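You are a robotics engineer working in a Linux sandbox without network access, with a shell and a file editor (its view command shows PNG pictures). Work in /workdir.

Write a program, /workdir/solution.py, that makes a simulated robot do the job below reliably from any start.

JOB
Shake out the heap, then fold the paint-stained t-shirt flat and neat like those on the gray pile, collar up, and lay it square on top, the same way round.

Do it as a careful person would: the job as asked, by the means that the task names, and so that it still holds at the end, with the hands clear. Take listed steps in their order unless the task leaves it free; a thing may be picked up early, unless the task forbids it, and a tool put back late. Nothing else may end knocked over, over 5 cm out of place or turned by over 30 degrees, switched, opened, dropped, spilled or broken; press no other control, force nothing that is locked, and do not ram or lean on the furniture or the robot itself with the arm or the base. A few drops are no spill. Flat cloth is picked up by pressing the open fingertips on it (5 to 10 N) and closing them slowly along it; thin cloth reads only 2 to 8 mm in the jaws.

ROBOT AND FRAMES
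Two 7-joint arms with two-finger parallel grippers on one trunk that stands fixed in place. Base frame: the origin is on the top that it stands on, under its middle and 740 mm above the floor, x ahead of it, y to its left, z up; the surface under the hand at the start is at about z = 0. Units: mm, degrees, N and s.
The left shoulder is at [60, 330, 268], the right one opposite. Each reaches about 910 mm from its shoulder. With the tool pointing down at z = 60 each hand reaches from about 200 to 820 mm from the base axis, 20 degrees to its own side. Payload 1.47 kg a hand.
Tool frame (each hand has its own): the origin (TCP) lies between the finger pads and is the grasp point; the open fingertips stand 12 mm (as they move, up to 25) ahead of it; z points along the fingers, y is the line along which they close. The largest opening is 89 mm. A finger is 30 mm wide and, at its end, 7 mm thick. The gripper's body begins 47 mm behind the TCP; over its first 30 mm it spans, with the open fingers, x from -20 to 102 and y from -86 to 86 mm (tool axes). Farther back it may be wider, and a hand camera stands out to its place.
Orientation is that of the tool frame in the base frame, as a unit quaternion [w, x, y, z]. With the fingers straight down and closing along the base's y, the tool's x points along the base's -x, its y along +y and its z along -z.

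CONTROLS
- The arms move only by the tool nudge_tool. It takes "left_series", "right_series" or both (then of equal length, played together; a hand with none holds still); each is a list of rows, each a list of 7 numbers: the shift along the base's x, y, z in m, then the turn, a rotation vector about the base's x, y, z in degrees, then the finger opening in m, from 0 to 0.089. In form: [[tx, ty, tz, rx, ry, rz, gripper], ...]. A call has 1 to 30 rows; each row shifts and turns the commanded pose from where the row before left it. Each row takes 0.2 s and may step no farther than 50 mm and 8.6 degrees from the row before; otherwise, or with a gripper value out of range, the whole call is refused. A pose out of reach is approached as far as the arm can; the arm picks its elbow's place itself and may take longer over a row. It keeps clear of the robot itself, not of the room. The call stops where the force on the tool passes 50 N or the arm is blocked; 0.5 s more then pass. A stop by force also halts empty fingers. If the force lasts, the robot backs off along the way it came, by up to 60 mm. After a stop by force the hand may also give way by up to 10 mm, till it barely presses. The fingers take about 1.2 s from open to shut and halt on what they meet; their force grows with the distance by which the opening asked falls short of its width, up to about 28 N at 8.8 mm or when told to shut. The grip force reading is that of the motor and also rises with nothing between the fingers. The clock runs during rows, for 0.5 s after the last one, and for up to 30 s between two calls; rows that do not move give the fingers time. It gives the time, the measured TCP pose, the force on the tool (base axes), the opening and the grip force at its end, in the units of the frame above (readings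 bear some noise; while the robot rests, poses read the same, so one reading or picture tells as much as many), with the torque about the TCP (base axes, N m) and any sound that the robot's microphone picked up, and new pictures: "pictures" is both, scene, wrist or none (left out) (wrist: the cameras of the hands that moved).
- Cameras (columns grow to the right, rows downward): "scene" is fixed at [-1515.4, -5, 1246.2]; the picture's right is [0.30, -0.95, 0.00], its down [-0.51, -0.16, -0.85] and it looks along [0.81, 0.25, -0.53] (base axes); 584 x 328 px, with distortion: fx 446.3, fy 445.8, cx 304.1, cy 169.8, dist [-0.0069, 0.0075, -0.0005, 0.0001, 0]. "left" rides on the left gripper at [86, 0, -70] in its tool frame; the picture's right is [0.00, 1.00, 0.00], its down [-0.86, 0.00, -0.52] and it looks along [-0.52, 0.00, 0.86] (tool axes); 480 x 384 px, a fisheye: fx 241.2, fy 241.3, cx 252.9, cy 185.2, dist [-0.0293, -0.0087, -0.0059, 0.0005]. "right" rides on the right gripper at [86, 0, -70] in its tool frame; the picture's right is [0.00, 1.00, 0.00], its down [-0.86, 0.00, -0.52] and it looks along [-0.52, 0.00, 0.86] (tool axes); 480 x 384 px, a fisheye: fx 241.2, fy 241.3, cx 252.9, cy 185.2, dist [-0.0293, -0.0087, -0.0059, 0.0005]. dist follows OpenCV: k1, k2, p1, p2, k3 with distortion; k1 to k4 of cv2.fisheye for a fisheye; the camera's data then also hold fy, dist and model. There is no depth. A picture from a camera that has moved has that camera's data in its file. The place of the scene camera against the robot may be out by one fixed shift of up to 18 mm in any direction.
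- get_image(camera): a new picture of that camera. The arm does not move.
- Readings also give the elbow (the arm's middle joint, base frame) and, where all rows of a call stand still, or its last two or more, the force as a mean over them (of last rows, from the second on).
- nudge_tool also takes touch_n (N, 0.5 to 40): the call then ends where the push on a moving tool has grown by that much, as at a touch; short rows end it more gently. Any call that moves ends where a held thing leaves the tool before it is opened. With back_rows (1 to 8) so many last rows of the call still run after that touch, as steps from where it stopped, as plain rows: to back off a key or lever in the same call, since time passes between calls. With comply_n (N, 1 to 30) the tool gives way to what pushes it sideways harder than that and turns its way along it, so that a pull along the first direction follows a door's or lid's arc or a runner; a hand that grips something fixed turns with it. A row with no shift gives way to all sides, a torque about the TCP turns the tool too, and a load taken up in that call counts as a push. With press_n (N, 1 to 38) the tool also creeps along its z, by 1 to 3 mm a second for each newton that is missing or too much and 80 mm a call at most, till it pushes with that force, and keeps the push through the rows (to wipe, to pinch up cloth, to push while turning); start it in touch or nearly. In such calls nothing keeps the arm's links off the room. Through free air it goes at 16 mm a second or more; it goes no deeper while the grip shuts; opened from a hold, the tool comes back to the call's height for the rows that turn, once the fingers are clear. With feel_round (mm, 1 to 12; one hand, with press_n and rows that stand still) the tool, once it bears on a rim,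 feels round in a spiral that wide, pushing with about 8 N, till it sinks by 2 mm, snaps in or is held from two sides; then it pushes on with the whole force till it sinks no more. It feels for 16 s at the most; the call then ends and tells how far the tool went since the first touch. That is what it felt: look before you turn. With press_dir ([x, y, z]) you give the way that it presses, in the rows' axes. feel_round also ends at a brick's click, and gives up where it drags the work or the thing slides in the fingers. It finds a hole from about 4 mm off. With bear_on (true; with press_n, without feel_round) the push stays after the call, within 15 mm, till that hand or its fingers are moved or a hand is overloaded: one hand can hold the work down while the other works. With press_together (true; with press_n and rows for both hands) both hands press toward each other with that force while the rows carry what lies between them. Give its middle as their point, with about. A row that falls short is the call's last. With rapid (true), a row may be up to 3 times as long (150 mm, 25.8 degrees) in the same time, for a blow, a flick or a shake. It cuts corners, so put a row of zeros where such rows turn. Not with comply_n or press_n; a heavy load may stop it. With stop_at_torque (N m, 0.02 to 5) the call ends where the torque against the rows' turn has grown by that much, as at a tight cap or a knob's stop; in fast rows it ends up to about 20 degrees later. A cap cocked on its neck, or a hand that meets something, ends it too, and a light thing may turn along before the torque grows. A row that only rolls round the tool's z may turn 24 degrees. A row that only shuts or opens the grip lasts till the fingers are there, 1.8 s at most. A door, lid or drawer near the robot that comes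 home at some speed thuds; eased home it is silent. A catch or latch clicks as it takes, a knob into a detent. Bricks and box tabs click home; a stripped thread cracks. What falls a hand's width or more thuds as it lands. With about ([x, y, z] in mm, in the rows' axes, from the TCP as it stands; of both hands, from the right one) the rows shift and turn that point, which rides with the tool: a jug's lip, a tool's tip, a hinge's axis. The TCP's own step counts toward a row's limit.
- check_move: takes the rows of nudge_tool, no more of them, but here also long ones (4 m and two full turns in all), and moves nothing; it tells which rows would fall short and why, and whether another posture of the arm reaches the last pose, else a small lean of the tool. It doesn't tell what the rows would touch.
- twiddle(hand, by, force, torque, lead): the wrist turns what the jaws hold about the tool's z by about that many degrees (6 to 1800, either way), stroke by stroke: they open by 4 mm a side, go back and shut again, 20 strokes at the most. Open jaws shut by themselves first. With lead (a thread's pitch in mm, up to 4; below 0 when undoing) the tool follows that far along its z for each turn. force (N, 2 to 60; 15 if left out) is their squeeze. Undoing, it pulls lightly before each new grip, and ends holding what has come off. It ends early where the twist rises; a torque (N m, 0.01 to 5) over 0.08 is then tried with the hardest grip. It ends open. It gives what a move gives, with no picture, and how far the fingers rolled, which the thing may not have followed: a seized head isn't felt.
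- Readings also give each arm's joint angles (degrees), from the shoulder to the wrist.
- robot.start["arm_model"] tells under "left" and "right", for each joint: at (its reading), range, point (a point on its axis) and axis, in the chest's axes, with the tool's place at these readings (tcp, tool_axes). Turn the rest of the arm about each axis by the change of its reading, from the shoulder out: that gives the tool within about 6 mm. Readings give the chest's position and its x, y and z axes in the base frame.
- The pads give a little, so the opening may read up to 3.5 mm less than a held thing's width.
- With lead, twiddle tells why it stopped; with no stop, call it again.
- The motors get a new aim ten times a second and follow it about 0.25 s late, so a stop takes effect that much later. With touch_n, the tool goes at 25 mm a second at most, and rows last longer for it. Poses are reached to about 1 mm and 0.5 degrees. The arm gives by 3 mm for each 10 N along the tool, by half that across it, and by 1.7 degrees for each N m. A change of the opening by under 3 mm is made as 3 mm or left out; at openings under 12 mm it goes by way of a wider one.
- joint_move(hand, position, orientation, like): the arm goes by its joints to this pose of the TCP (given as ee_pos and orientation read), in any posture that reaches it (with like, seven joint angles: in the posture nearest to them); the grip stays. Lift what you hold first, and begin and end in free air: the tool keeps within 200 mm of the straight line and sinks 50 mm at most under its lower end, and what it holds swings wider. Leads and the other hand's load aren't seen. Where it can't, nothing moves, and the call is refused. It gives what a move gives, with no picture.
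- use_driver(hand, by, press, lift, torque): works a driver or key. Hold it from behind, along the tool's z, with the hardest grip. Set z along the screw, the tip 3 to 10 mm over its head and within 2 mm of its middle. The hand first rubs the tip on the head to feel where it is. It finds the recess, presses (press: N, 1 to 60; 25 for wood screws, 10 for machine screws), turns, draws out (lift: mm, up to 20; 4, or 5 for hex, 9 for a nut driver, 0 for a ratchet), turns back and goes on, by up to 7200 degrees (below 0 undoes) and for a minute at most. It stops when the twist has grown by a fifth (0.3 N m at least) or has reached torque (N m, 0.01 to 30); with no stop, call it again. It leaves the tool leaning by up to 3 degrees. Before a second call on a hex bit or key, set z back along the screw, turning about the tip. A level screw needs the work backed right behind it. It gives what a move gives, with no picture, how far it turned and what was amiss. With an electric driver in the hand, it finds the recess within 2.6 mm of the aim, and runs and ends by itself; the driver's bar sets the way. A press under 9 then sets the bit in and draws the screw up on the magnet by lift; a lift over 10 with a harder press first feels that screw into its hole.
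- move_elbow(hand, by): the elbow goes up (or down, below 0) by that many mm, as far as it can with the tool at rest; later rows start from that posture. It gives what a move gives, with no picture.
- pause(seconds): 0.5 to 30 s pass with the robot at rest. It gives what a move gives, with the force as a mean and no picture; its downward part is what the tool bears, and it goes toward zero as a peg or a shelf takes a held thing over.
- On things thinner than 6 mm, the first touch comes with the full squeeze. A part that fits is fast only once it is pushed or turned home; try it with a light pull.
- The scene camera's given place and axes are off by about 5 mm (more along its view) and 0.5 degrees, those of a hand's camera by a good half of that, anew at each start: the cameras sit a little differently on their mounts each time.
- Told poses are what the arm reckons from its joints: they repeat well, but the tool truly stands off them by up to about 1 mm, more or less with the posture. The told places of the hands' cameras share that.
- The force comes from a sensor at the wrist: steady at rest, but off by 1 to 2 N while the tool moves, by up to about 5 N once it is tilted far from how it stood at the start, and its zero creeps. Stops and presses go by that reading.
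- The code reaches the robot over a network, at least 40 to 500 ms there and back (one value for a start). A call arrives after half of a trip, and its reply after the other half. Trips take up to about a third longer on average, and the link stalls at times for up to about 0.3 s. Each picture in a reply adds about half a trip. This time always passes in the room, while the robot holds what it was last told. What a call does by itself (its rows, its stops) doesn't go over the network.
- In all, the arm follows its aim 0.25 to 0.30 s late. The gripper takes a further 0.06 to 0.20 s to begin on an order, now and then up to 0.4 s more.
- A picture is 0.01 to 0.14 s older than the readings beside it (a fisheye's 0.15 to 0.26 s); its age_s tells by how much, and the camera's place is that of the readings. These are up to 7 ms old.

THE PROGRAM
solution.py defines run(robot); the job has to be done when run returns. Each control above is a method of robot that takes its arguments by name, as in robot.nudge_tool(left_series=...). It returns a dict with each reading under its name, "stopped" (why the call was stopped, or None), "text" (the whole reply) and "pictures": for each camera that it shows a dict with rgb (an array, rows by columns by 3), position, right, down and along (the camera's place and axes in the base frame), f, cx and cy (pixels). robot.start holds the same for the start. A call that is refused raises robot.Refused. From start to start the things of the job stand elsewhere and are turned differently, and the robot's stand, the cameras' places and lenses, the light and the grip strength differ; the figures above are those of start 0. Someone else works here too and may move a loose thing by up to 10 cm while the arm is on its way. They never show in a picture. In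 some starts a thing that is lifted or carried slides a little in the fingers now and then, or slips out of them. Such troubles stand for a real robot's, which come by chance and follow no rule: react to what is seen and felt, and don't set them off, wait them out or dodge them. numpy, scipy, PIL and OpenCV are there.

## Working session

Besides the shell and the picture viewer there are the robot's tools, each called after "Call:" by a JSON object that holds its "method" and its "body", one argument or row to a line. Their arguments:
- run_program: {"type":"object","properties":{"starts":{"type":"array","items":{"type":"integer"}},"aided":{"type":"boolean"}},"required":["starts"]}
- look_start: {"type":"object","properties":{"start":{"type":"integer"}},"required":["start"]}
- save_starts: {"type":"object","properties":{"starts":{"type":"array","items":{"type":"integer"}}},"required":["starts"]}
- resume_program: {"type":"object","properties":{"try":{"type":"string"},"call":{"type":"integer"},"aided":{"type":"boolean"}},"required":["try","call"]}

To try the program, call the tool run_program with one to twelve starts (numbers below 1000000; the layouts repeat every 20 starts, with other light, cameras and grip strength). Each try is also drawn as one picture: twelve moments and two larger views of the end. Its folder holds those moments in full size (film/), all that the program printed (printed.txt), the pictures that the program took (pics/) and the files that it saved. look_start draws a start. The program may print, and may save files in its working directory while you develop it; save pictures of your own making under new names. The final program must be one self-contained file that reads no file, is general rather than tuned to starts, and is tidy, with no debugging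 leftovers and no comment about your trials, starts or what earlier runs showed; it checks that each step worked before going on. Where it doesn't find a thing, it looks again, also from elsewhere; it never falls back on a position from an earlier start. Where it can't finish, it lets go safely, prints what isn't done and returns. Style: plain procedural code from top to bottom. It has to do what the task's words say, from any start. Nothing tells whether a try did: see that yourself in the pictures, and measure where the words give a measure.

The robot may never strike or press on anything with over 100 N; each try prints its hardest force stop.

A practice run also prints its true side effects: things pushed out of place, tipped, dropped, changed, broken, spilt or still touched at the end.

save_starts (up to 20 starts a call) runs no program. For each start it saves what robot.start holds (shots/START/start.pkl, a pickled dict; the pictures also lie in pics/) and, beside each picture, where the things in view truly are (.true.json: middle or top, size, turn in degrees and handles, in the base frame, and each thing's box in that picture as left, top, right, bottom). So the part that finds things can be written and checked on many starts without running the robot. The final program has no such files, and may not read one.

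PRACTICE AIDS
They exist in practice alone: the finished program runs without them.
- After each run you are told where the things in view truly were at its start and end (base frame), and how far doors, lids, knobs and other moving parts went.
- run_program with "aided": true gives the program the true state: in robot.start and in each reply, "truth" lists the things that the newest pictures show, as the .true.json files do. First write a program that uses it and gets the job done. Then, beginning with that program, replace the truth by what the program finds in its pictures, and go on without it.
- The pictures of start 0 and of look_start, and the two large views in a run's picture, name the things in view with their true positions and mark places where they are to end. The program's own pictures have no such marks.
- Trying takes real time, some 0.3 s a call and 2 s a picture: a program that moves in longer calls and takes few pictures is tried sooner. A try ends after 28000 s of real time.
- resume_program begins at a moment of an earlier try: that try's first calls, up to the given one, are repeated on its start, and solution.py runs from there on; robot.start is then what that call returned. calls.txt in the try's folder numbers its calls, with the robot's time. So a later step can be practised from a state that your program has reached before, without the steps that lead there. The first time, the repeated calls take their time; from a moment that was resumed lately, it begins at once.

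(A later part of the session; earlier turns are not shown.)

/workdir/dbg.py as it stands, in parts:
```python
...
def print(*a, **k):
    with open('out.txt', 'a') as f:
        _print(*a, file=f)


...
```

View /workdir/v/m.png

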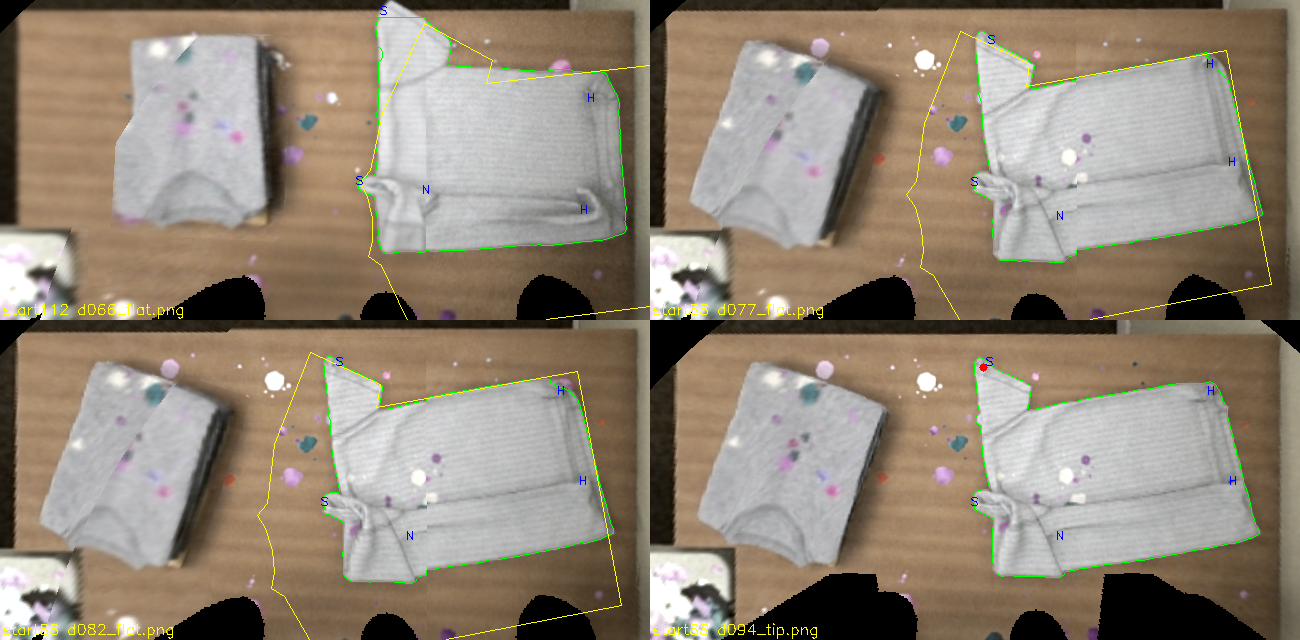

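```bash
cd /workdir; cat lib.py see.py fit.py; cat fall.sh; cat f5.py
```

```text
"""Shake out the t-shirt, fold it and lay it on the pile.

A pose is [x, y, z of the fingertips, heading of the hand camera's side, lean toward x, lean toward y, grip].
A fit is the place of the flat shirt: [x, y of the hem's middle, bearing from hem to collar].
"""
import time

import cv2
import numpy as np
from scipy.ndimage import minimum_filter1d
from scipy.optimize import least_squares
from scipy.spatial.transform import Rotation as Rot
from scipy.stats import theilslopes

HANDS = ('left', 'right')
OTHER = {'left': 'right', 'right': 'left'}
SIDE = {'left': 1.0, 'right': -1.0}
SHOULDER = {hand: np.array([60.0, 330 * SIDE[hand], 268]) for hand in HANDS}
REACH = 914.0
WALL = -500.0
MAST = np.array([[48.0, 0, 0], [-190, 0, 830]])
LEANS = np.array(sorted(((x, y) for x in np.arange(-100, 101, 2.5) for y in np.arange(-100, 101, 2.5)), key=np.linalg.norm))
S = {}


class Trouble(Exception):
    """A step did not work."""


# ---------------------------------------------------------------- poses

def unit(degrees):
    return np.array([np.cos(np.radians(degrees)), np.sin(np.radians(degrees))])


def bearing(vector):
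    return float(np.degrees(np.arctan2(vector[1], vector[0])))


def wrap(degrees, period=360.0):
    return (degrees + period / 2) % period - period / 2


def handy(hand, place):
    """The heading at which the wrist is in the middle of its range."""
    return bearing(np.asarray(place[:2]) - SHOULDER[hand][:2])


def tip(opening):
    """How far the fingertips stand ahead of the TCP."""
    return np.interp(opening, [0, 30, 50, 70, 89], [25, 24.5, 22, 18, 12])


def turn_of(pose):
    heading, x, y = np.asarray(pose, float).T[3:6]
    return Rot.from_rotvec(np.array([y, -x, 0 * x]).T, degrees=True) * Rot.from_rotvec(180 * np.array([*unit(heading / 2), 0 * x]).T, degrees=True)


def tcp_of(pose):
    return pose[..., :3] - turn_of(pose).apply([0, 0, 1]) * tip(pose[..., 6:])


def lean_for(hand, place, wanted=(0, 0)):
    """The lean nearest to the wanted one at which the arm is neither stretched nor cramped."""
    leans = LEANS + wanted
    size = np.radians(np.linalg.norm(leans, axis=1, keepdims=True))
    axes = np.hstack([np.radians(leans) * np.sinc(size / np.pi), -np.cos(size)])
    wrist = np.asarray(place) - SHOULDER[hand] - 272 * axes
    aside = wrist - axes * (wrist * axes).sum(1, keepdims=True)
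    wrist -= 76 * aside / (np.linalg.norm(aside, axis=1, keepdims=True) + 1e-9)
    span, out = np.linalg.norm(wrist, axis=1), wrist[:, :2] @ unit(handy(hand, place))
    amiss = np.maximum.reduce([span - np.interp(place[2], [60, 200], [615, 575]), 235 - span, 120 - out - (hand == 'left') * np.clip(place[2] - 400, 0, 200)])
    return leans[np.argmax(amiss <= max(0, amiss.min() + 4))]


def measured(hand):
    w, x, y, z = S['reply'][hand + '_orientation']
    return np.array(S['reply'][hand + '_ee_pos'], float), Rot.from_quat([x, y, z, w])


def joints(hand):
    return np.array(S['reply'][hand + '_joint angles'], float)


def width(hand):
    return S['reply'][hand + '_gripper_width']


def holds(hand):
    return S['pose'][hand][6] == 0 and width(hand) > 0.8


def take_readings(hand):
    """Let the measured pose be the commanded one."""
    place, turn = S['aim'][hand] = measured(hand)
    pose, z = S['pose'][hand], turn.apply([0, 0, 1])
    lean = np.degrees(np.arccos(np.clip(-z[2], -1, 1))) * unit(bearing(z))
    heading = bearing((Rot.from_rotvec([-lean[1], lean[0], 0], degrees=True) * turn).apply([1, 0, 0]))
    pose[:6] = [*place + tip(pose[6]) * z, pose[3] + wrap(heading - pose[3]), *lean]


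def begin(robot):
    S.update(robot=robot, reply=robot.start, began=time.time(), pose={}, aim={}, chest=np.array(robot.start['chest position'], float))
    S['arms'] = {h: {k: np.array(v, float) for k, v in robot.start['arm_model'][h].items()} for h in HANDS}
    for hand in HANDS:
        S['arms'][hand]['axis'] /= np.linalg.norm(S['arms'][hand]['axis'], axis=1, keepdims=True)
        heading = handy(hand, measured(hand)[0]) + SIDE[hand] * joints(hand)[6]
        S['pose'][hand] = np.array([0, 0, 0, heading, 0, 0, 0 if width(hand) < 20 else width(hand)], float)
        take_readings(hand)
    dbg_begin(robot)  #D


# ---------------------------------------------------------------- seeing

CELL = 2.0
PILE_TOP = 48.0
FAR, NEAR, LEFT, RIGHT = 700.0, 60.0, 780.0, -520.0
GX, GY = np.meshgrid(np.arange(FAR, NEAR, -CELL), np.arange(LEFT, RIGHT, -CELL), indexing='ij')
TABLE = (GX < 668) & (GY > -484) & (GY < 738) & ~((GX < 250) & (GY > 605))


def cell_of(points):
    points = np.asarray(points, float)
    return np.stack([(LEFT - points[..., 1]) / CELL, (FAR - points[..., 0]) / CELL], -1)


def place_of(cells):
    cells = np.asarray(cells, float)
    return np.stack([FAR - cells[..., 1] * CELL, LEFT - cells[..., 0] * CELL], -1)


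def disc(radius):
    size = 2 * int(round(radius / CELL)) + 1
    return cv2.getStructuringElement(cv2.MORPH_ELLIPSE, (size, size))


def morph(mask, how, radius):
    return cv2.morphologyEx(mask.astype(np.uint8), how, disc(radius)) > 0


def polygon(points):
    mask = np.zeros(GX.shape, np.uint8)
    cv2.fillPoly(mask, [np.round(cell_of(points) * 8).astype(np.int32)], 1, shift=3)
    return mask > 0


def project(pic, points):
    """Pixels of points in a fisheye picture, and their angles from its axis."""
    d = (points - np.array(pic['position'])) @ np.array([pic['right'], pic['down'], pic['along']]).T
    across = np.hypot(d[..., 0], d[..., 1]) + 1e-9
    angle = np.arctan2(across, d[..., 2])
    scale = angle * np.polyval(list(pic['dist'])[::-1] + [1], np.minimum(angle, 1.3) ** 2) / across
    return pic['f'] * scale * d[..., 0] + pic['cx'], pic['fy'] * scale * d[..., 1] + pic['cy'], angle


def robot_pixels(pic, hand):
    """Where the robot itself may show in the picture of that hand's camera."""
    mask = np.zeros(pic['rgb'].shape[:2], np.uint8)
    mask[312:] = 1
    place, turned = measured(hand)
    half = width(hand) / 2
    for side in (-1, 1):
        corners = [(x, side * y, z) for x in (-17, 17) for y, z in ((half - 3, tip(2 * half) + 3), (half + 10, tip(2 * half) + 3), (half - 3, -45), (half + 22, -20), (half + 48, -45))]
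        u, v, _ = project(pic, place + turned.apply(corners))
        cv2.fillConvexPoly(mask, cv2.convexHull(np.c_[u, v].astype(np.int32)), 1)
    mask = cv2.dilate(mask, np.ones((7, 7), np.uint8))
    limbs = [((40, 0, 0), (30, 0, 100), 55), (*MAST, 30)]
    for h in HANDS:
        tcp, turn, points, axes = chain(h, joints(h))
        limbs += [(points[0] * [1, 1, 0], points[0], 72), (points[0], points[3], 95)]
        if h != hand:
            body = tcp - 85 * turn[:, 2] + 30 * turn[:, 0]
            limbs += [(points[3], points[4], 125), (points[4], body, 95), (body, tcp - 15 * turn[:, 2], 45 + width(h) / 2)]
    for a, b, radius in limbs:
        beads = np.linspace(a, b, 12)
        for u, v, angle, distance in zip(*project(pic, beads), np.linalg.norm(beads - pic['position'], axis=1)):
            if angle < 1.5 and distance > radius:
                cv2.circle(mask, (int(u), int(v)), int(pic['f'] * np.arcsin(radius / distance) * 1.1), 1, -1)
    return mask


def top_view(pic, z=0.0):
    """The picture as a map of the level z, and where that map is good."""
    u, v, angle = project(pic, np.dstack([GX, GY, np.full_like(GX, z)]))
    u, v = u.astype(np.float32), v.astype(np.float32)
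    image = cv2.remap(pic['rgb'].astype(np.float32), u, v, cv2.INTER_LINEAR)
    hidden = cv2.remap(pic['robot'], u, v, cv2.INTER_NEAREST, borderValue=1) > 0
    return image, ~hidden & (angle < 0.97) & (v > 2)


def not_wood(image, seen):
    """What lacks the table's brown."""
    tone = np.log(cv2.GaussianBlur(image, (0, 0), 1.0) + 4)
    brown = 0.5 * tone[..., 0] + tone[..., 1] - 1.5 * tone[..., 2]
    values = brown[seen & TABLE]
    wood = np.median(values[values > np.percentile(values, 96) - 0.15])
    return (brown < wood - 0.22) & seen & TABLE


def pieces(mask, least):
    """The connected parts of at least that area (mm2), holes filled, largest first."""
    contours = [c for c in cv2.findContours(mask.astype(np.uint8), cv2.RETR_EXTERNAL, cv2.CHAIN_APPROX_NONE)[0] if cv2.contourArea(c) * CELL ** 2 >= least]
    return [cv2.drawContours(np.zeros(GX.shape, np.uint8), [c], -1, 1, -1) > 0 for c in sorted(contours, key=cv2.contourArea, reverse=True)]


def shot(hand):
    reply = S['robot'].get_image(camera=hand)
    dbg_keep(reply)  #D
    pic = reply['pictures'][hand]
    pic['robot'] = robot_pixels(pic, hand)
    return pic


def points_of(mask):
    return np.c_[GX[mask], GY[mask]]


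def box_corners(box):
    """Corners of a box [x, y, bearing, length, width]."""
    return box[:2] + np.array([[1, 1], [1, -1], [-1, -1], [-1, 1]]) * box[3:] / 2 @ np.array([unit(box[2]), unit(box[2] + 90)])


def find_pile(pic):
    """The box round the pile's top, its bearing pointing away from the robot."""
    view, seen = top_view(pic, PILE_TOP)
    for piece in pieces(morph(not_wood(view, seen), cv2.MORPH_OPEN, 36), 70000):
        corners = cv2.boxPoints(cv2.minAreaRect(points_of(piece).astype(np.float32))).astype(float)
        short, long = sorted([corners[1] - corners[0], corners[2] - corners[1]], key=np.linalg.norm)
        box = np.array([*corners.mean(0), wrap(bearing(long), 180), np.linalg.norm(long), np.linalg.norm(short)])
        if 320 < box[3] < 420 and 250 < box[4] < 330:
            return box
    return None


def pile_shadow(pic, margin=12):
    """The part of the table's map that the pile covers or hides."""
    eye = np.array(pic['position'])
    corners = box_corners(S['pile'])
    spread = np.vstack([corners, eye[:2] + (corners - eye[:2]) * eye[2] / (eye[2] - PILE_TOP)])
    return morph(polygon(cv2.convexHull(spread.astype(np.float32))[:, 0]), cv2.MORPH_DILATE, margin)


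def see_shirt(pics, z=3.0):
    """Maps of the shirt on the table from these pictures: image, cloth, and where the answer is known."""
    image, gray, known = np.zeros(GX.shape + (3,), np.float32), np.zeros(GX.shape, bool), np.zeros(GX.shape, bool)
    slant = np.full(GX.shape, np.inf)
    for pic in pics:
        view, seen = top_view(pic, z)
        x, y, height = pic['position']
        mine, other = np.hypot(GX - x, GY - y) / height, not_wood(view, seen)
        free = seen & TABLE & ~pile_shadow(pic)
        if (other & free).sum() > 500:
            view *= 150 / np.median(view[other & free], 0)
        new = free & (mine < slant)
        image[new | (seen & ~known)], gray[new], slant[new] = view[new | (seen & ~known)], other[new], mine[new]
        known |= new
    spots = S['spots'] & known
    known &= ~spots
    share = cv2.GaussianBlur((gray & known).astype(np.float32), (0, 0), 6) / (cv2.GaussianBlur(known.astype(np.float32), (0, 0), 6) + 1e-6)
    found = pieces(morph(gray & (known | (spots & (share > 0.5))), cv2.MORPH_OPEN, 4), 2500)
    found = [f for f in found if morph(f, cv2.MORPH_ERODE, 14).any()]
    cloth = np.any(found, 0) if found else np.zeros(GX.shape, bool)
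    return dict(image=image, cloth=cloth, known=known)


def look(hands=HANDS, z=3.0):
    return see_shirt([shot(hand) for hand in hands], z)


def ribs(view, zone, least=60):
    """The bearing of the knit's ribs, which run from hem to collar; None where the cloth is too crumpled to show them."""
    inside = morph(view['cloth'] & zone, cv2.MORPH_ERODE, 10).astype(np.float32)
    tone = np.log(view['image'].sum(2) + 12)
    fine = np.clip(tone - cv2.GaussianBlur(tone, (0, 0), 2.5), -0.02, 0.02) * cv2.GaussianBlur(inside, (0, 0), 2)
    power = cv2.GaussianBlur(np.fft.fftshift(np.abs(np.fft.fft2(fine, (768, 768))) ** 2).astype(np.float32), (0, 0), 2)
    across, waves = unit(np.arange(180.0)), 768 * CELL / np.arange(10, 16, 0.2)
    polar = cv2.remap(power, np.float32(384 + np.outer(across[0], waves)), np.float32(384 - np.outer(across[1], waves)), cv2.INTER_LINEAR)
    strength = (polar / (np.median(polar, 0) + 1e-9)).max(1)
    print('   ribs', strength.argmax(), round(float(strength.max())))  #D
    return float(strength.argmax()) if strength.max() > least else None


# ---------------------------------------------------------------- the shirt's pattern

HALF = [(0, 0), (238, 0), (241, 408), (286, 392), (375, 517), (207, 622), (95, 659), (74, 682), (45, 671), (0, 667)]
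OUTLINE = np.array(HALF + [(-u, v) for u, v in HALF[-2:0:-1]], float)


def on_shirt(fit, points):
    """Table places of points (across, from the hem up) of the shirt's pattern; across grows to the right of its axis."""
    points = np.asarray(points, float)
    return fit[:2] + points[..., :1] * unit(fit[2] - 90) + points[..., 1:] * unit(fit[2])


def in_pattern(fit, points):
    return (np.asarray(points, float) - fit[:2]) @ np.array([unit(fit[2] - 90), unit(fit[2])]).T


def gaps_to(outline, points):
    """Distances of points from a closed outline."""
    edges = np.roll(outline, -1, 0) - outline
    offsets = points[:, None] - outline
    share = np.clip((offsets * edges).sum(2) / (edges ** 2).sum(1), 0, 1)
    return np.linalg.norm(offsets - share[..., None] * edges, axis=2).min(1)


def rim_of(view, zone):
    """Points of the cloth's rim that are well inside the zone."""
    cells = np.vstack([c[:, 0] for c in cv2.findContours(view['cloth'].astype(np.uint8), cv2.RETR_EXTERNAL, cv2.CHAIN_APPROX_NONE)[0]])
    return place_of(cells[morph(zone, cv2.MORPH_ERODE, 4)[cells[:, 1], cells[:, 0]]])


def fit_shirt(view, zone, angles=range(0, 360, 4)):
    """Where the flat pattern matches the cloth in the zone: [x, y of the hem's middle, axis], and the area amiss."""
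    zone = zone & view['known']
    votes = cv2.resize(((2.0 * view['cloth'] - 1) * zone).astype(np.float32), None, fx=0.25, fy=0.25, interpolation=cv2.INTER_AREA)
    votes, best = np.pad(votes, 80), (-np.inf,)
    for angle in angles:
        shape = on_shirt(np.array([0, 0, angle]), OUTLINE - [0, 330])
        stamp = cv2.fillPoly(np.zeros((105, 105), np.uint8), [np.round((52 - shape[:, ::-1] / (4 * CELL)) * 8).astype(np.int32)], 1, shift=3)
        _, score, _, corner = cv2.minMaxLoc(cv2.matchTemplate(votes, stamp.astype(np.float32), cv2.TM_CCORR))
        best = max(best, (score, angle, corner))
    fit = np.r_[place_of((np.array(best[2]) - 28) * 4 + 1.5) - 330 * unit(best[1]), best[1]]
    rim = rim_of(view, zone)[::3]
    if len(rim) > 10:
        fit = least_squares(lambda f: gaps_to(OUTLINE, in_pattern(f, rim)), fit, loss='cauchy', f_scale=5, x_scale=[1, 1, 0.2], max_nfev=25).x
    pattern = polygon(on_shirt(fit, OUTLINE))
    amiss = zone & ((view['cloth'] & ~morph(pattern, cv2.MORPH_DILATE, 14)) | (~view['cloth'] & morph(pattern, cv2.MORPH_ERODE, 14)))
    return fit, amiss.sum() * CELL ** 2


def stains(view):
    """The area of paint on the cloth's upper side."""
    inside = morph(view['cloth'], cv2.MORPH_ERODE, 16)
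    tone = np.log(cv2.GaussianBlur(view['image'], (0, 0), 1.0) + 4)
    hue = tone - tone.mean(2, keepdims=True)
    return (morph(inside & (np.linalg.norm(hue - np.median(hue[inside], 0), axis=2) > 0.13), cv2.MORPH_OPEN, 2)).sum() * CELL ** 2


# sh fall.sh script starts... : runs the fake on these piles
f=$1; shift; sh b.sh dry.py
export OMP_NUM_THREADS=1 OPENBLAS_NUM_THREADS=1
echo "$@" | tr ' ' '\n' | xargs -P 2 -I{} sh -c "timeout 200 python $f {} > tmp/f_{}.txt 2>&1"
for s in "$@"; do echo == $s; tail -30 tmp/f_$s.txt | cut -c1-170; done
import fake, numpy as np, sys, json
sol=fake.load(); S=sol.S; st=int(sys.argv[1])
F=fake.Fake(sol,st)
T=json.load(open('shots/%d/pics/000_scene.true.json'%st))['things']; t=max((t for t in T if 'folded' in t['name']),key=lambda t:t['centre'][2])
sol.begin(F)
R=[(650,400,None),(690,600,3),(380,666,15),(320,520,None),(700,450,45),(480,620,130),(650,560,100),(480,666,90),(720,560,45),(500,666,90)]
sol.dry_setup(dict(tips=[(360,60),(440,130),(470,20), (600,45),(450,140), (600,160), (470,100), (520,-200),(460,90), (450,-140),(620,-80),(560,-20),(620,100),(470,120),(560,-130)],ribs=[r[2] for r in R]),[*t['centre'][:2],t['yaw']-90,366,286])
sol.move({'left': sol.stand_at((400,330,490)), 'right': sol.stand_at((400, -100, 490))})
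F.say=True if len(sys.argv)>2 else 2
sol.dbg_log=lambda t='':None
k=[-1]; n=[0]
def fe(v):
    n[0]+=1
    return R[k[0]][1] if k[0]>=0 and n[0]<8 else 600
sol.far_end=fe
sp=sol.spread_and_shake
def sp2(): k[0]+=1; F.taut=R[k[0]][0]-8; sp(); n[0]=0
sol.spread_and_shake=sp2
to=sol.tip_of
sol.lies_open=lambda v:k[0]==9
do=sol.draw_out
def do2(): do(); return 500
sol.draw_out=do2
if st%2: 
    sol.find_shirt=lambda: sol.polygon([(200,150),(400,150),(400,300),(200,300)])
else:
    sol.find_shirt=lambda: sol.polygon([(200,-150),(400,-150),(400,-300),(200,-300)])
sol.print=lambda *a,**k: print(*a) if 'swivel' not in str(a[0]) else None
sol.take_heap(); sol.shake_out()
print('T',F.t)
```

```bash
cd /workdir; python sm.py runs/027_start* | cut -c1-900
```

```text
===== runs/027_start100
p#11@15:l7.6 p#18@37:r4.0 D536 p#26@58:l6.8 G671(1.9) rb138/397 Tl0(far608) p#38@81:l3.6 G693(2.7) rb179/138 Tl1(far608) p#53@104:r5.6 G737(1.3) rb48/110 Tl0(far470) p#66@126:l4.0 G454(1.8) HELD [ 292. -460. 84.] 3744.0 7924.0 rb83/343 
  FLAT [ 295. -465. 85.] 23100.0 stains 1056.0  
 !!A step failed: the shirt does not lie flat
 p#94@167:l3.6 p#101@187:r0.0 p#105@197:r1.2 
 !!A step failed: stopped in row 12 (right hand): the held thing left the tool; the commanded pose is now the mea
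 TIGHT ['right hand out of reach, approached as far as the arm can: row 5 (row 5: joint 6 at its end (1 is at the shoulder); short by 36.0 mm and 10.0 degrees)', 'stops so far: 3'] 
 !!A step failed: a hand fell short
 ['right hand out of reach, approached as far as the arm can: row 9 (row 9: joint 6 at its end (1 is at the shoulder); short by 36.0 mm and 1.0 degrees)', 'stops so far: 3'] TIGHT TIGHT TIGHT TIGHT TIGHT ['right hand out of reach, approached as far as the arm can: row 1 (row 1: joint 6 at its end (1 is at the shoulder); short by 17.0 mm and 0.0 degrees)', 'stops so far: 6'] 
 !!A step failed: a hand fell short
 ['right hand out of reach, approached as far as the arm can: row 7 (row 7: joint 5, 6 at its end (1 is at the shoulder); short by 29.0 mm and 0.0 degrees)', 'stops so far: 6'] TIGHT TIGHT TIGHT TIGHT TIGHT TIGHT ['right hand out of reach, approached as far as the arm can: row 1 (row 1: joint 6 at its end (1 is at the shoulder); short by 18.0 mm and 0.0 degrees)', 'stops so far: 8'] 
 !!A step failed: a hand fell short
 ['right hand out of reach, approached as far as the arm can: row 7 (row 7: joint 5, 6 at its end (1 is at the shoulder); short by 29.0 mm and 0.0 degrees)', 'stops so far: 8'] TIGHT TIGHT ['right hand out of reach, approached as far as the arm can: row 2 (row 2: joint 5, 6 at its end (1 is at the shoulder); short by 4.0 mm and 0.0 degrees)', 'stops so far: 8'] TIGHT TIGHT TIGHT TIGHT TIGHT ['right hand out of reach, approached as far as the arm can: row 1 (row 1: joint 6 at its end (1 is at the shoulder); short by 17.0 mm and 0.0 degrees)', 'stops so far: 9'] 
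 !!A step failed: a hand fell short
 ['right hand out of reach, approached as far as the arm can: row 7 (row 7: joint 5, 6 at its end (1 is at the shoulder); short by 29.0 mm and 0.0 degrees)', 'stops so far: 9'] TIGHT TIGHT ['right hand out of reach, approached as far as the arm can: row 2 (row 2: joint 5, 6 at its end (1 is at the shoulder); short by 5.0 mm and 0.0 degrees)', 'stops so far: 9'] TIGHT TIGHT TIGHT TIGHT TIGHT ['right hand out of reach, approached as far as the arm can: row 2 (row 2: joint 6 at its end (1 is at the shoulder); short by 42.0 mm and 0.0 degrees)', 'stops so far: 9'] ['right hand out of reach, approached as far as the arm can: row 1 (row 1: joint 5, 6 at its end (1 is at the shoulder); short by 34.0 mm and 0.0 degrees)', 'stops so far: 9'] 
 !!A step failed: a hand fell short
 TIGHT ['right hand out of reach, approached as far as the arm can: row 2 (row 2: joint 5, 6 at its end (1 is at the shoulder); short by 5.0 mm and 0.0 degrees)', 'stops so far: 9'] ['right hand out of reach, approached as far as the arm can: row 8 (row 8: joint 6 at its end (1 is at the shoulder); short by 30.0 mm and 0.0 degrees)', 'stops so far: 9'] TIGHT TIGHT TIGHT TIGHT TIGHT TIGHT ['right hand out of reach, approached as far as the arm can: row 1 (row 1: joint 6 at its end (1 is at the shoulder); short by 19.0 mm and 0.0 degrees)', 'stops so far: 10'] 
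 !!A step failed: a hand fell short
 ['right hand out of reach, approached as far as the arm can: row 7 (row 7: joint 5, 6 at its end (1 is at the shoulder); short by 28.0 mm and 0.0 degrees)', 'stops so far: 10'] TIGHT TIGHT ['right hand out of reach, approached as far as the arm can: row 2 (row 2: jo
===== runs/027_start101
p#10@14:l8.1 p#17@36:r4.1 D532 p#26@60:l6.5 G653(2.0) rb137/325 Tl0(far622) p#38@84:l4.3 G678(2.5) rb175/147 Tl1(far578) p#51@110:r6.8 G742(2.2) rb52/50 Tl0(far466) p#64@137:l4.1 G432(1.8) HELD [ 307. -536. 85.] 7808.0 5096.0 rb86/184 Tl1(far666) p#82@171:l4.3 G690(1.7) rb32/153 Tl2(far452) p#101@204:l5.1 G461(1.8) rb91/141 Tl3(far518) p#118@238:r5.7 D552 p#127@259:l4.1 G692(1.5) rb141/293 Tl0(far582) p#139@284:l4.1 G712(3.1) rb0/198 Tl1(far638) p#153@308:r4.9 G733(1.2) rb43/52 Tl0(far472) p#166@332:l3.5 G467(2.2) HELD [ 325. -470. 87.] 4720.0 11136.0 rb88/597 
  FLAT [ 326. -470. 88.] 15576.0 stains 0.0  hem top 70.0 650 82.0 p#185@373:l4.3/r7.3 G585(1.9) rb95/626 
  FLAT [ 367. -438. 95.] 1244.0 stains 1188.0  hem top 4.0 651 41.0 p#201@405:l5.7/r4.1 G631(2.0) 
  STRIP [ 455. -447. 93.] [-118, -121, -122, -122, -125, -124, -121, -122, -122, -119, -118, -117, -119, -118, -115] [136, 124, 117, 128, 129, 130, 128, 131, 132, 137, 138, 138, 139, 140, 143] 254 [6, 5, 8, 9, 10] [660, 665, 674, 677, 684] 2748 p#219@437:l6.8/r6.5 short 0.0
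===== runs/027_start102
p#11@15:l8.8 p#18@37:r3.7 D582 p#26@57:l4.1 G718(2.6) rb40/237 Tl0(far604) p#40@87:l5.1 G529(1.9) HELD [ 299. -437. 89.] 0.0 3032.0 rb89/608 
  FLAT [ 300. -426. 88.] 8.0 stains 1228.0  hem top 2.0 650 7.0 p#56@121:l4.4/r4.8 G646(2.2) 
  STRIP [ 462. -465. 95.] [-114, -117, -120, -122, -121, -124, -123, -126, -128, -127, -128, -129, -129, -130, -129] [134, 130, nan, 122, 121, 118, 112, 111, 110, 109, 111, 118, 123, 124, 129] 243 [0, -11, -9, -7, -4] [646, 668.7777777777778, 667, 647, 670.5555555555555] 2492 p#72@155:l6.8/r7.5 G621(1.9) rb95/1164 
  FLAT [ 331. -472. 96.] 0.0 stains 0.0  hem top -5.0 650 -8.0 p#84@180:l4.4/r4.1 G623(1.5) rb97/708 
  FLAT [ 372. -467. 99.] 0.0 stains 1208.0  hem top -6.0 650 0.0 p#96@205:l3.7/r4.1 G626(1.6) 
  STRIP [ 461. -463. 93.] [-128, -129, -128, -128, -129, -128, -125, -126, -126, -125, -124, -123, -123, -120, -117] [140, 140, 119, 136, 137, 140, 140, 141, 142, 139, 138, 138, 139, 140, 139] 264 [8, 8, 11, 12, 9] [670.5555555555555, 668.7777777777778, 647, 668.7777777777778, 670.5555555555555] 2628 p#112@237:l7.5/r7.1 short 0.0 
   collar -28.0 -12.0 0.67 over [28. 25.] 
   collar -8.0 -10.0 0.74 over [27. 21.] rb7/272
===== runs/027_start103
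p#11@15:l7.7 p#18@36:r5.3 D488 p#26@58:l5.6 G716(2.1) rb47/32 Tl0(far594) p#40@86:l5.6 G508(2.0) HELD [ 289. -463. 87.] 2176.0 14560.0 rb87/307 
  FLAT [ 300. -470. 89.] 16060.0 stains 736.0  hem top 100.0 645 118.0 p#58@121:l4.1/r6.0 G550(1.9) rb98/633 
  FLAT [ 383. -424. 100.] 508.0 stains 0.0  hem top 6.0 659 -2.0 p#74@150:l4.1/r4.1 G637(2.1) rb101/446 
  FLAT [ 384. -432. 100.] 1524.0 stains 1104.0  hem top 23.0 661 18.0 p#87@179:l4.4/r4.1 G629(1.7) rb101/720 
  FLAT [ 395. -427. 101.] 12.0 stains 0.0  hem top 2.0 656 -1.0 p#102@215:l5.3/r4.4 G631(1.7) rb103/595 
  FLAT [ 398. -427. 103.] 2260.0 stains 1212.0  hem top -2.0 661 -1.0 p#114@243:l4.4/r4.8 G647(1.8) 
  STRIP [ 464. -430. 94.] [-126, -127, -128, -126, -129, -128, -129, -128, -128, -131, -128, -125, -123, -120, -115] [144, 138, 145, 144, 145, 144, 144, 145, 142, 141, 142, 140, 143, 142, 141] 270 [20, 18, 17, 16, 14] [698, 689, 681, 678, 677] 2452 p#131@275:l6.0/r7.7 short 26.0 
   collar -46.0 -14.0 0.61 over [21. 24.] 
   collar -6.0 -16.0 0.61 over [33. 27.] rb20/77
===== runs/027_start106
p#11@15:l11.6 p#18@37:r3.6 D532 p#26@55:l4.8 G675(1.9) rb135/209 Tl0(far626) p#38@78:l4.1 G703(2.7) rb0/234 Tl1(far588) p#53@103:r4.8 G721(1.6) rb47/101 Tl0(far476) p#67@127:l4.4 G432(2.5) HELD [ 319. -532. 88.] 8572.0 4768.0 rb90/118 Tl1(far666) p#85@160:l5.6 G677(1.7) rb35/56 Tl2(far448) p#102@187:l4.1 G432(2.4) rb83/386 Tl3(far558) p#117@218:r5.3 D532 p#126@243:l6.5 G632(1.7) rb0/0 Tt0(far378) p#138@276:r3.2 D524 p#146@295:l4.1 G713(1.9) rb60/111 Tl0(far472) p#160@324:l6.5 G631(3.2) rb84/296 Tl1(far574) p#174@352:l6.5 G432(1.9) HELD [ 152. -425. 71.] 1276.0 3060.0 rb39/356 Tl2(far666) p#191@382:l4.1 
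 !!A step failed: the shirt does not open out
 p#205@409:l5.6 
 !!A step failed: stopped in row 10 (left hand): the held thing left the tool; the commanded pose is now the meas

===== runs/027_start107
p#11@16:l9.6 p#18@39:r4.1 D478 p#26@59:l5.3 G608(2.8) rb0/0 Tt0(far404) p#40@85:r4.3 D578 p#48@103:l4.3 G675(1.5) rb47/67 Tl0(far558) p#59@128:l4.8 G507(1.9) HELD [ 330. -431. 91.] 1804.0 5488.0 rb88/461 
  FLAT [ 313. -424. 89.] 8032.0 stains 584.0  hem top 36.0 629 46.0 p#77@167:l6.0/r6.5 G605(2.1) rb97/974 
  FLAT [ 393. -427. 98.] 0.0 stains 0.0  hem top 0.0 653 0.0 p#93@200:l4.3/r3.6 G630(1.6) TIGHT rb99/680 
  FLAT [ 391. -425. 99.] 0.0 stains 960.0  hem top -3.0 659 1.0 p#106@225:l4.1/r4.3 G632(1.7) 
  STRIP [ 454. -437. 93.] [-134, -133, -132, -132, -133, -132, -133, -130, -130, -123, -122, -121, -121, -120, -119] [138, 116, 137, 134, 133, 132, 132, 133, 134, 137, 136, 136, 137, 140, 141] 263 [-5, -2, -1, 1, 2] [653, 664, 669, 670, 677] 2432 p#122@256:l7.7/r6.7 short 30.0 
   collar 8.0 -14.0 0.84 over [14. 22.] rb18/302 
   ACCEPTED
===== runs/027_start109
p#12@17:l35.5 p#16@28:l26.9 
 !!A step failed: stopped in row 12 (left hand): the force on the tool passed its limit at 50 N (the readings are
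 p#32@59:l34.8 p#36@70:l31.7 p#40@95:l27.1 
 !!A step failed: stopped in row 4 (left hand): the held thing left the tool; the commanded pose is now the measu
 p#54@112:l27.6 p#58@128:l25.2 p#62@140:l4.3 p#69@162:r4.1 D384 p#79@187:r4.1 D472 p#88@207:l5.3 G628(1.6) rb0/0 Tt0(far402) p#101@238:r5.3 D610 p#109@260:l4.3 G721(1.8) rb39/40 Tl0(far562) p#122@285:l4.1 G529(1.7) HELD [ 304. -416. 90.] 2624.0 7012.0 rb98/140 
  FLAT [ 315. -419. 94.] 12528.0 stains 744.0  hem top 61.0 629 72.0 p#138@321:l5.3/r4.1 G622(1.7) rb98/173 
  FLAT [ 369. -389. 101.] 52.0 stains 0.0  hem top 13.0 654 0.0 p#159@356:l4.1/r4.1 G639(1.9) rb96/428 
  FLAT [ 381. -405. 99.] 0.0 stains 1060.0  hem top -1.0 655 11.0 p#174@388:l6.0/r4.1 G633(1.9) 
  STRIP [ 454. -424. 93.] [-127, -127, -130, -130, -131, -130, -129, -128, -126, -125, -126, -123, -123, -120, -119] [132, nan, 131, 132, 131, 130, 128, 129, 130, 131, 132, 134, 137, 138, 139] 258 [6, 7, 8, 11, 12] [676, 675, 676, 677, 682] 2436 p#190@420:l7.2/r7.9 short 12.0 
   collar 4.0 -10.0 0.66 over [22. 10.] rb1/193 
   ACCEPTED
===== runs/027_start110
p#11@15:l9.6 p#18@41:r5.5 D574 p#26@63:l4.9 G759(2.1) rb45/100 Tl0(far610) p#39@90:l5.2 G533(1.9) HELD [ 346. -416. 94.] 936.0 3952.0 rb92/540 
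  FLAT [ 345. -418. 94.] 5288.0 stains 488.0  hem top 22.0 636 23.0 p#55@125:l4.9/r4.9 G626(2.0) TIGHT rb102/629 
  FLAT [ 405. -407. 101.] 0.0 stains 0.0  hem top -3.0 656 0.0 p#70@156:l4.9/r3.5 G636(1.6) rb102/765 
  FLAT [ 405. -414. 102.] 0.0 stains 924.0  hem top -4.0 655 -1.0 p#84@186:l5.2/r4.3 G629(1.7) 
  STRIP [ 465. -430. 94.] [-122, -123, -124, -128, -127, -126, -127, -126, -126, -125, -122, -123, -123, -122, -117] [146, 128, 143, 142, 141, 140, 140, 140, 138, 137, 136, 134, 137, 136, 137] 264 [4, 6, 7, 6, 6] [672, 667, 668, 670, 673] 2496 p#101@218:l8.1/r8.1 short 64.0 
   collar 22.0 -20.0 0.75 over [35. 30.] 
   collar 10.0 -20.0 0.72 over [26. 30.] 
   collar 4.0 -18.0 0.7 over [23. 28.] rb18/169 
   ACCEPTED
===== runs/027_start112
p#10@16:l22.4 p#14@32:l7.3 p#21@55:r4.5 D520 p#29@75:l6.3 G647(2.8) rb0/0 Tt0(far370) p#43@105:r3.5 D464 p#51@126:l8.8 G605(1.7) rb0/0 Tt0(far418) p#64@159:r5.9 D570 p#72@185:l6.3 G708(2.1) rb142/225 Tl0(far536) p#86@214:l4.5 G676(1.9) rb0/306 Tl1(far640) p#102@242:r5.2 G742(1.4) rb47/34 Tl0(far458) p#115@269:l4.5 G477(1.8) HELD [ 286. -470. 84.] 1408.0 8832.0 rb84/338 
  FLAT [ 287. -463. 84.] 7348.0 stains 0.0  hem top 0.0 616 0.0 p#132@304:l3.8/r3.5 G504(1.5) rb93/256 
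  FLAT [ 326. -485. 92.] 7712.0 stains 1416.0  hem top 44.0 643 41.0 p#147@341:l4.5/r3.5 G632(1.9) rb97/641 
  FLAT [ 368. -417. 98.] 0.0 stains 0.0  hem top -3.0 650 0.0 p#165@375:l4.5/r3.5 G608(2.2) TIGHT 
 !!A step failed: stopped in row 5 (right hand): the arm was blocked (forearm on something outside); the commande
 p#191@424:l4.5 p#198@448:r8.0
===== runs/027_start113
p#11@15:l4.8 p#18@36:r8.0 D408 p#27@60:r4.8 D516 p#36@81:l6.8 G619(2.3) rb109/29 Tl0(far430) p#47@105:l7.6 G554(3.7) rb112/36 Tl1(far478) p#59@129:l3.6 G344(1.5) rb16/424 Tt2(far664) p#74@157:r4.0 D448 p#83@182:l4.8 G620(1.9) rb52/205 Tl0(far502) p#95@207:l4.0 G643(2.3) rb73/268 Tl1(far548) p#109@235:l4.8 G705(2.3) rb135/97 Tl2(far456) p#123@259:l7.2 G618(1.8) rb148/34 Tl3(far480) p#136@287:r6.0 D598 p#145@307:l4.4 G740(1.2) rb44/19 Tl0(far568) p#157@331:l4.4 G530(2.5) HELD [ 304. -445. 89.] 1524.0 4304.0 rb94/409 
  FLAT [ 290. -438. 88.] 3728.0 stains 0.0  hem top 24.0 636 35.0 p#173@367:l4.8/r4.4 G638(1.9) rb87/264 
  FLAT [ 337. -458. 91.] 1116.0 stains 1060.0  hem top -2.0 631 -1.0 p#190@402:l4.0/r6.0 G624(1.9) 
  STRIP [ 456. -473. 93.] [-127, -129, -130, -128, -133, -134, -129, -135, -134, -133, -128, -129, -129, -128, -127] [132, 132, 113, 128, 129, 134, 126, 129, 128, 133, 130, 130, 133, 134, 135] 262 [4, 5, 8, 9, 9] [670.5555555555555, 668.7777777777778, 652, 657, 659] 2856 p#209@437:l6.4/r8.4 short 0.0 
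   collar 34.0 -26.0 0.67 over [ 7. 32.]
===== runs/027_start115
p#10@17:l8.1 p#17@40:r7.1 D414 p#27@74:r6.4 D500 p#35@99:l6.0 G629(1.6) rb114/18 Tl0(far498) p#48@129:l3.9 G507(1.7) HELD [ 212. -439. 78.] 356.0 11708.0 rb84/444 Tl1(far666) p#66@169:l5.3 G665(1.5) rb29/60 Tl2(far518) p#84@204:l3.7 G498(2.2) rb83/92 Tl3(far624) p#101@240:r4.4 D542 p#110@264:l5.5 G711(1.9) rb139/569 Tl0(far574) p#123@293:l4.4 G688(1.7) rb0/417 Tl1(far628) p#136@324:r3.9 G736(0.8) rb53/15 Tl0(far540) p#149@355:l4.4 G509(2.3) HELD [ 299. -435. 86.] 3928.0 13596.0 rb87/362 
  FLAT [ 296. -448. 87.] 16188.0 stains 1076.0  hem top 88.0 626 114.0 p#168@401:l5.3/r7.6 G543(1.6) rb98/621 
  FLAT [ 365. -418. 97.] 28.0 stains 0.0  hem top 3.0 655 -2.0
===== runs/027_start117
p#11@24:l5.2 p#18@49:r4.8 D518 p#26@72:l4.0 G706(2.2) rb129/165 Tl0(far536) p#40@102:l4.8 G595(2.7) rb5/107 Tl1(far624) p#54@126:r4.4 G694(1.5) rb46/117 Tl0(far490) p#68@156:l4.8 G432(2.6) HELD [ 339. -523. 88.] 10364.0 2204.0 rb87/81 Tl1(far666) p#86@186:l4.0 G657(1.8) rb28/133 Tl2(far474) p#105@220:l4.0 G452(1.9) rb94/103 Tl3(far548) p#120@252:r4.8 D580 p#129@276:l4.8 G718(1.5) rb141/255 Tl0(far582) p#141@299:l4.8 G686(1.7) rb179/169 Tl1(far624) p#154@322:r4.8 G758(1.4) rb44/18 Tl0(far452) p#167@350:l5.2 G480(2.1) HELD [ 360. -441. 92.] 588.0 3448.0 rb99/219 
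  FLAT [ 361. -444. 93.] 5540.0 stains 0.0  hem top 19.0 619 3.0 p#184@387:l4.0/r4.8 G619(1.5) rb99/365 
  FLAT [ 415. -392. 100.] 0.0 stains 1140.0  hem top -5.0 655 -6.0 p#201@425:l4.4/r4.8 G637(0.7)
```

```bash
cd /workdir; cat pv6.py; python pv6.py runs/027_start107 runs/027_start109 runs/027_start110 runs/027_start102 runs/027_start103 runs/027_start113; ls runs/027_start110 | head -50; ls -la v | tail
```

```text
"""python pv6.py RUN... : the first n outcome pictures of each run in the pile's own frame, with the true box."""
import sys, glob, json, os, numpy as np, cv2, vis, solution as sol
def rect(f, box, z):
    p=vis.load(f); A,B=np.meshgrid(np.arange(220,-220,-1.5),np.arange(195,-195,-1.5),indexing='ij')
    P=box[:2]+A[...,None]*sol.unit(box[2])+B[...,None]*sol.unit(box[2]+90)
    u,v,_=sol.project(p,np.dstack([P,np.full_like(A,z)]))
    im=cv2.remap(p['rgb'],u.astype(np.float32),v.astype(np.float32),cv2.INTER_CUBIC).astype(np.float32)
    g=np.median(im[110:200,90:170].reshape(-1,3),0); im=np.clip((im/g-1)*260+165,0,255).astype(np.uint8)
    for m,c in ((0,(255,255,0)),(25,(255,0,0))):
        cv2.rectangle(im,(int((195-143-m)/1.5),int((220-186-m)/1.5)),(int((195+143+m)/1.5),int((220+186+m)/1.5)),c,1)
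    return im
rows=[]
for d in sys.argv[1:]:
    st=int(d.split('start')[-1].split('_')[0])
    T=json.load(open('shots/%d/pics/000_scene.true.json'%(st%20)))['things']; t=max((t for t in T if 'folded' in t['name']),key=lambda t:t['centre'][2])
    box=np.array([*t['centre'][:2],t['yaw']-90])
    log=[json.loads(l) for l in open(d+'/log.jsonl')]
    files=sorted(f for f in glob.glob(d+'/pics/*.png') if not os.path.basename(f).startswith('000_') and 'scene' not in f)
    ent=[e for e in log if e['call']>0 and e['shots'] and e['shots']!=['scene']]
    if len(files)>len(ent)+1: files=files[len(files)-len(ent):]
    fm={e['call']:(f,e) for f,e in zip(files,ent)}; ims=[]
    for g in sorted(glob.glob(d+'/d*_end.png'))[:6]:
        c=int(os.path.basename(g)[1:4]); f,e=fm[c]
        im=rect(f,box,60); cv2.putText(im,'%d #%d'%(st,c),(4,14),0,0.5,(255,255,0),1); ims.append(im)
        for x in e.get('truth',[]):
            if 'paint' in x['name']: print(st,c,'corners',np.round(sol.in_pattern(box,np.array(x['corners'])[:,:2])).astype(int).tolist(),'top',x['top_z'],'own',np.round(sol.in_pattern(box,np.array(x['own_corners']+[x['neck']])[:,:2])).astype(int).tolist(),[ (np.array(y['centre'][:2])-t['centre'][:2]).tolist() for y in e['truth'] if 'folded' in y['name']][:1])
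    while len(ims)<6: ims.append(ims[0]*0)
    rows.append(np.hstack(ims))
for k in range(0,len(rows),4): vis.save('v/m%s.png'%(k//4 or ''),np.vstack(rows[k:k+4]))
107 130 corners [[-136, -157], [136, -163], [131, 169], [-127, 176]] top 88.0 own [[58, -103], [-71, -76], [-27, -102], [12, -81], [14, -171]] []
107 139 corners [[-138, -155], [135, -162], [129, 174], [-124, 183]] top 88.0 own [[57, -103], [-71, -76], [-26, -101], [12, -81], [14, -167]] []
109 198 corners [[-162, -145], [112, -159], [124, 173], [-119, 177]] top 97.0 own [[74, -123], [-100, -110], [20, -89], [20, -76], [7, -170]] []
109 207 corners [[-162, -145], [111, -159], [126, 177], [-118, 180]] top 95.0 own [[72, -122], [-100, -110], [20, -88], [20, -75], [6, -166]] []
110 109 corners [[-122, -165], [164, -159], [130, 171], [-121, 175]] top 88.0 own [[92, -125], [-68, -81], [-33, -115], [21, -88], [32, -178]] []
110 113 corners [[-127, -164], [149, -158], [128, 168], [-121, 175]] top 85.0 own [[91, -124], [-71, -82], [-40, -114], [21, -88], [25, -176]] []
110 117 corners [[-130, -163], [142, -158], [127, 168], [-122, 176]] top 85.0 own [[90, -125], [-73, -81], [-42, -115], [20, -88], [22, -175]] []
110 125 corners [[-130, -163], [144, -158], [127, 176], [-120, 178]] top 85.0 own [[89, -123], [-73, -81], [-42, -114], [20, -88], [22, -175]] []
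102 118 corners [[-163, -147], [113, -161], [125, 182], [-122, 184]] top 87.0 own [[67, -87], [-131, -93], [1, -98], [18, -85], [-26, -178]] []
102 123 corners [[-157, -150], [122, -163], [126, 184], [-120, 181]] top 86.0 own [[74, -85], [-130, -93], [11, -99], [25, -86], [-13, -173]] []
102 131 corners [[-157, -150], [122, -163], [137, 179], [-121, 189]] top 86.0 own [[74, -85], [-130, -94], [11, -99], [25, -86], [-13, -174]] []
103 139 corners [[-157, -137], [107, -166], [141, 163], [-119, 174]] top 92.0 own [[116, -89], [-124, -84], [9, -113], [25, -95], [-25, -175]] []
103 144 corners [[-148, -140], [135, -169], [142, 164], [-127, 155]] top 97.0 own [[127, -87], [-123, -84], [28, -109], [29, -92], [4, -172]] []
103 152 corners [[-150, -139], [136, -169], [140, 170], [-126, 157]] top 94.0 own [[125, -85], [-123, -84], [27, -108], [28, -91], [1, -172]] []
113 215 corners [[-148, -165], [152, -159], [133, 183], [-117, 173]] top 87.0 own [[76, -75], [-56, -79], [-6, -119], [27, -85], [41, -190]] []
calls.txt
d009_tip.png
d016_tip.png
d023_drawn.png
d024_tip.png
d035_laid.png
d037_tip.png
d049_held.png
d053_flat.png
d068_flat.png
d080_flat.png
d096_strip.png
d109_end.png
d113_end.png
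d117_end.png
d125_end.png
film
film.png
log.jsonl
out.txt
pics
printed.txt
solution.py
-rw-r--r-- 1 agent agent 3055369 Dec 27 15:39 lefts.png
-rw-r--r-- 1 agent agent 1358053 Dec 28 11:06 m.png
-rw-r--r-- 1 agent agent  517786 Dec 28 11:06 m1.png
-rw-r--r-- 1 agent agent 1403857 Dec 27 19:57 m2.png
-rw-r--r-- 1 agent agent 1487099 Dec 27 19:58 m3.png
-rw-r--r-- 1 agent agent 1358053 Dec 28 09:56 o.png
-rw-r--r-- 1 agent agent  517786 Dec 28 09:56 o1.png
-rw-r--r-- 1 agent agent  676113 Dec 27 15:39 p.png
-rw-r--r-- 1 agent agent 3892923 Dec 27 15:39 scenes.png
-rw-r--r-- 1 agent agent  709039 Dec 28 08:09 side.png
```

```bash
cd /workdir; python - <<'E'
import cv2,numpy as np
a=cv2.imread('v/m.png'); b=cv2.imread('v/m1.png'); print(a.shape,b.shape)
w=a.shape[1]//6; h=a.shape[0]//4
def c(im,r,k): return im[r*h:(r+1)*h,k*w:(k+1)*w]
ims=[c(a,0,0),c(a,1,0),c(a,2,2),c(a,3,1),c(b,0,1),c(b,1,0)]
ims=[cv2.resize(i,None,fx=1.6,fy=1.6) for i in ims]
cv2.imwrite('v/p.png',np.vstack([np.hstack(ims[:3]),np.hstack(ims[3:])]))
E
```

```text
(1176, 1560, 3) (588, 1560, 3)
```

View /workdir/v/p.png

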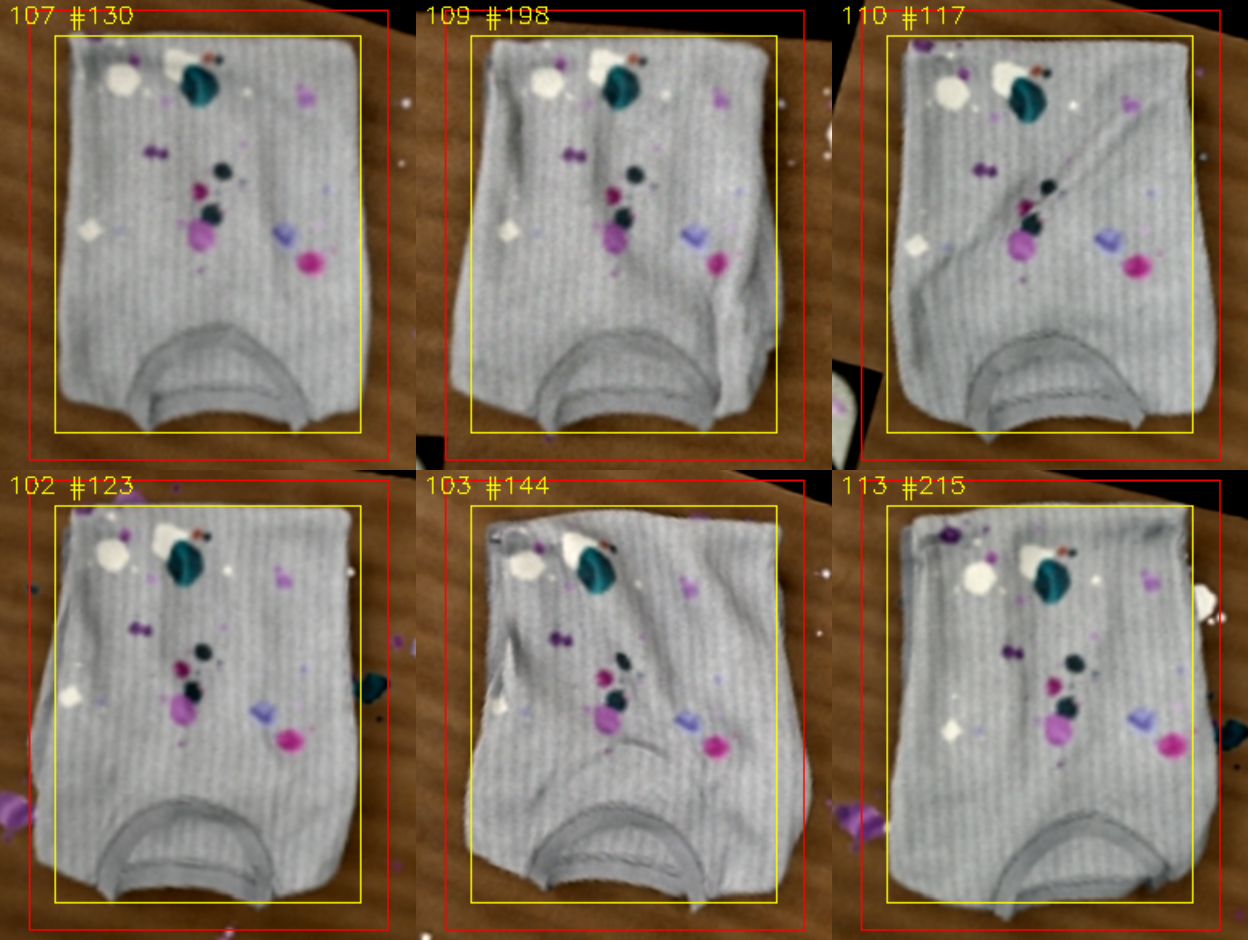

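```bash
cd /workdir; grep -h "stroked" runs/027_start*/printed.txt | cut -c1-150; python - <<'E'
import json
last=None
for l in open('runs/028_start99/log.jsonl'):
    e=json.loads(l)
    g=[(t['name'],[round(c) for c in t['centre']],round(t['yaw'])) for t in e.get('truth',[]) or [] if 'folded' in t['name']]
    if g and g!=last: print(e['call'],g); last=g
E
grep -n "" runs/028_start99/printed.txt | grep -v "gap \|truth" | cut -c1-170 | tail -50; tail -12 runs/028_start99/out.txt | cut -c1-400
```

```text
0 [('folded gray t-shirt', [405, 369, 38], 99), ('folded gray t-shirt', [407, 372, 19], 98)]
79 [('folded gray t-shirt', [415, 365, 38], 102), ('folded gray t-shirt', [407, 372, 19], 98)]
1: 20], [540, -15, 1], [223, 28, 437], [257, -143, 121]] open 0.33 top 443.0 up
3:   unwind left [ 81.3  -2.6 -36.3  81.9  -5.8  80.9  29.6]
4:[29.6 -2.4 13.5 82.4 -3.1 80.3 28.1]
5:TIME CAP
6:
   swivel right 10 [ 2. 26.] joint j1 0
laid #70 t=150.8 wall=2785 | l [219, 11, 318] w=4.0 ff=22 F=[-0.1, -1.3, -0.5] | r [307, -399, 225] w=5.2 ff=16 F=[-0.1, 1.0, -0.4]
   truth #71 [[307, -397, 224], [555, -450, 20], [645, -8, 1], [224, 28, 336], [295, -133, 30]] open 0.46 top 342.0 up
   held fit [ 331. -503.   94.] 17660.0 5876.0
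   ribs 96 337
   turn left 0 429 far 666.0
   truth #74 [[307, -396, 325], [462, -455, 20], [540, -15, 1], [223, 28, 437], [252, -143, 120]] open 0.33 top 443.0 up
   truth #75 [[307, -396, 324], [462, -455, 20], [540, -15, 1], [223, 28, 437], [257, -143, 121]] open 0.33 top 443.0 up
   truth #77 [[307, -397, 150], [462, -456, 20], [539, -15, 1], [256, 7, 22], [187, -142, 2]] open 0.38 top 172.0 up
   unwind left [ 81.3  -2.6 -36.3  81.9  -5.8  80.9  29.6]
[29.6 -2.4 13.5 82.4 -3.1 80.3 28.1]
TIME CAP
```

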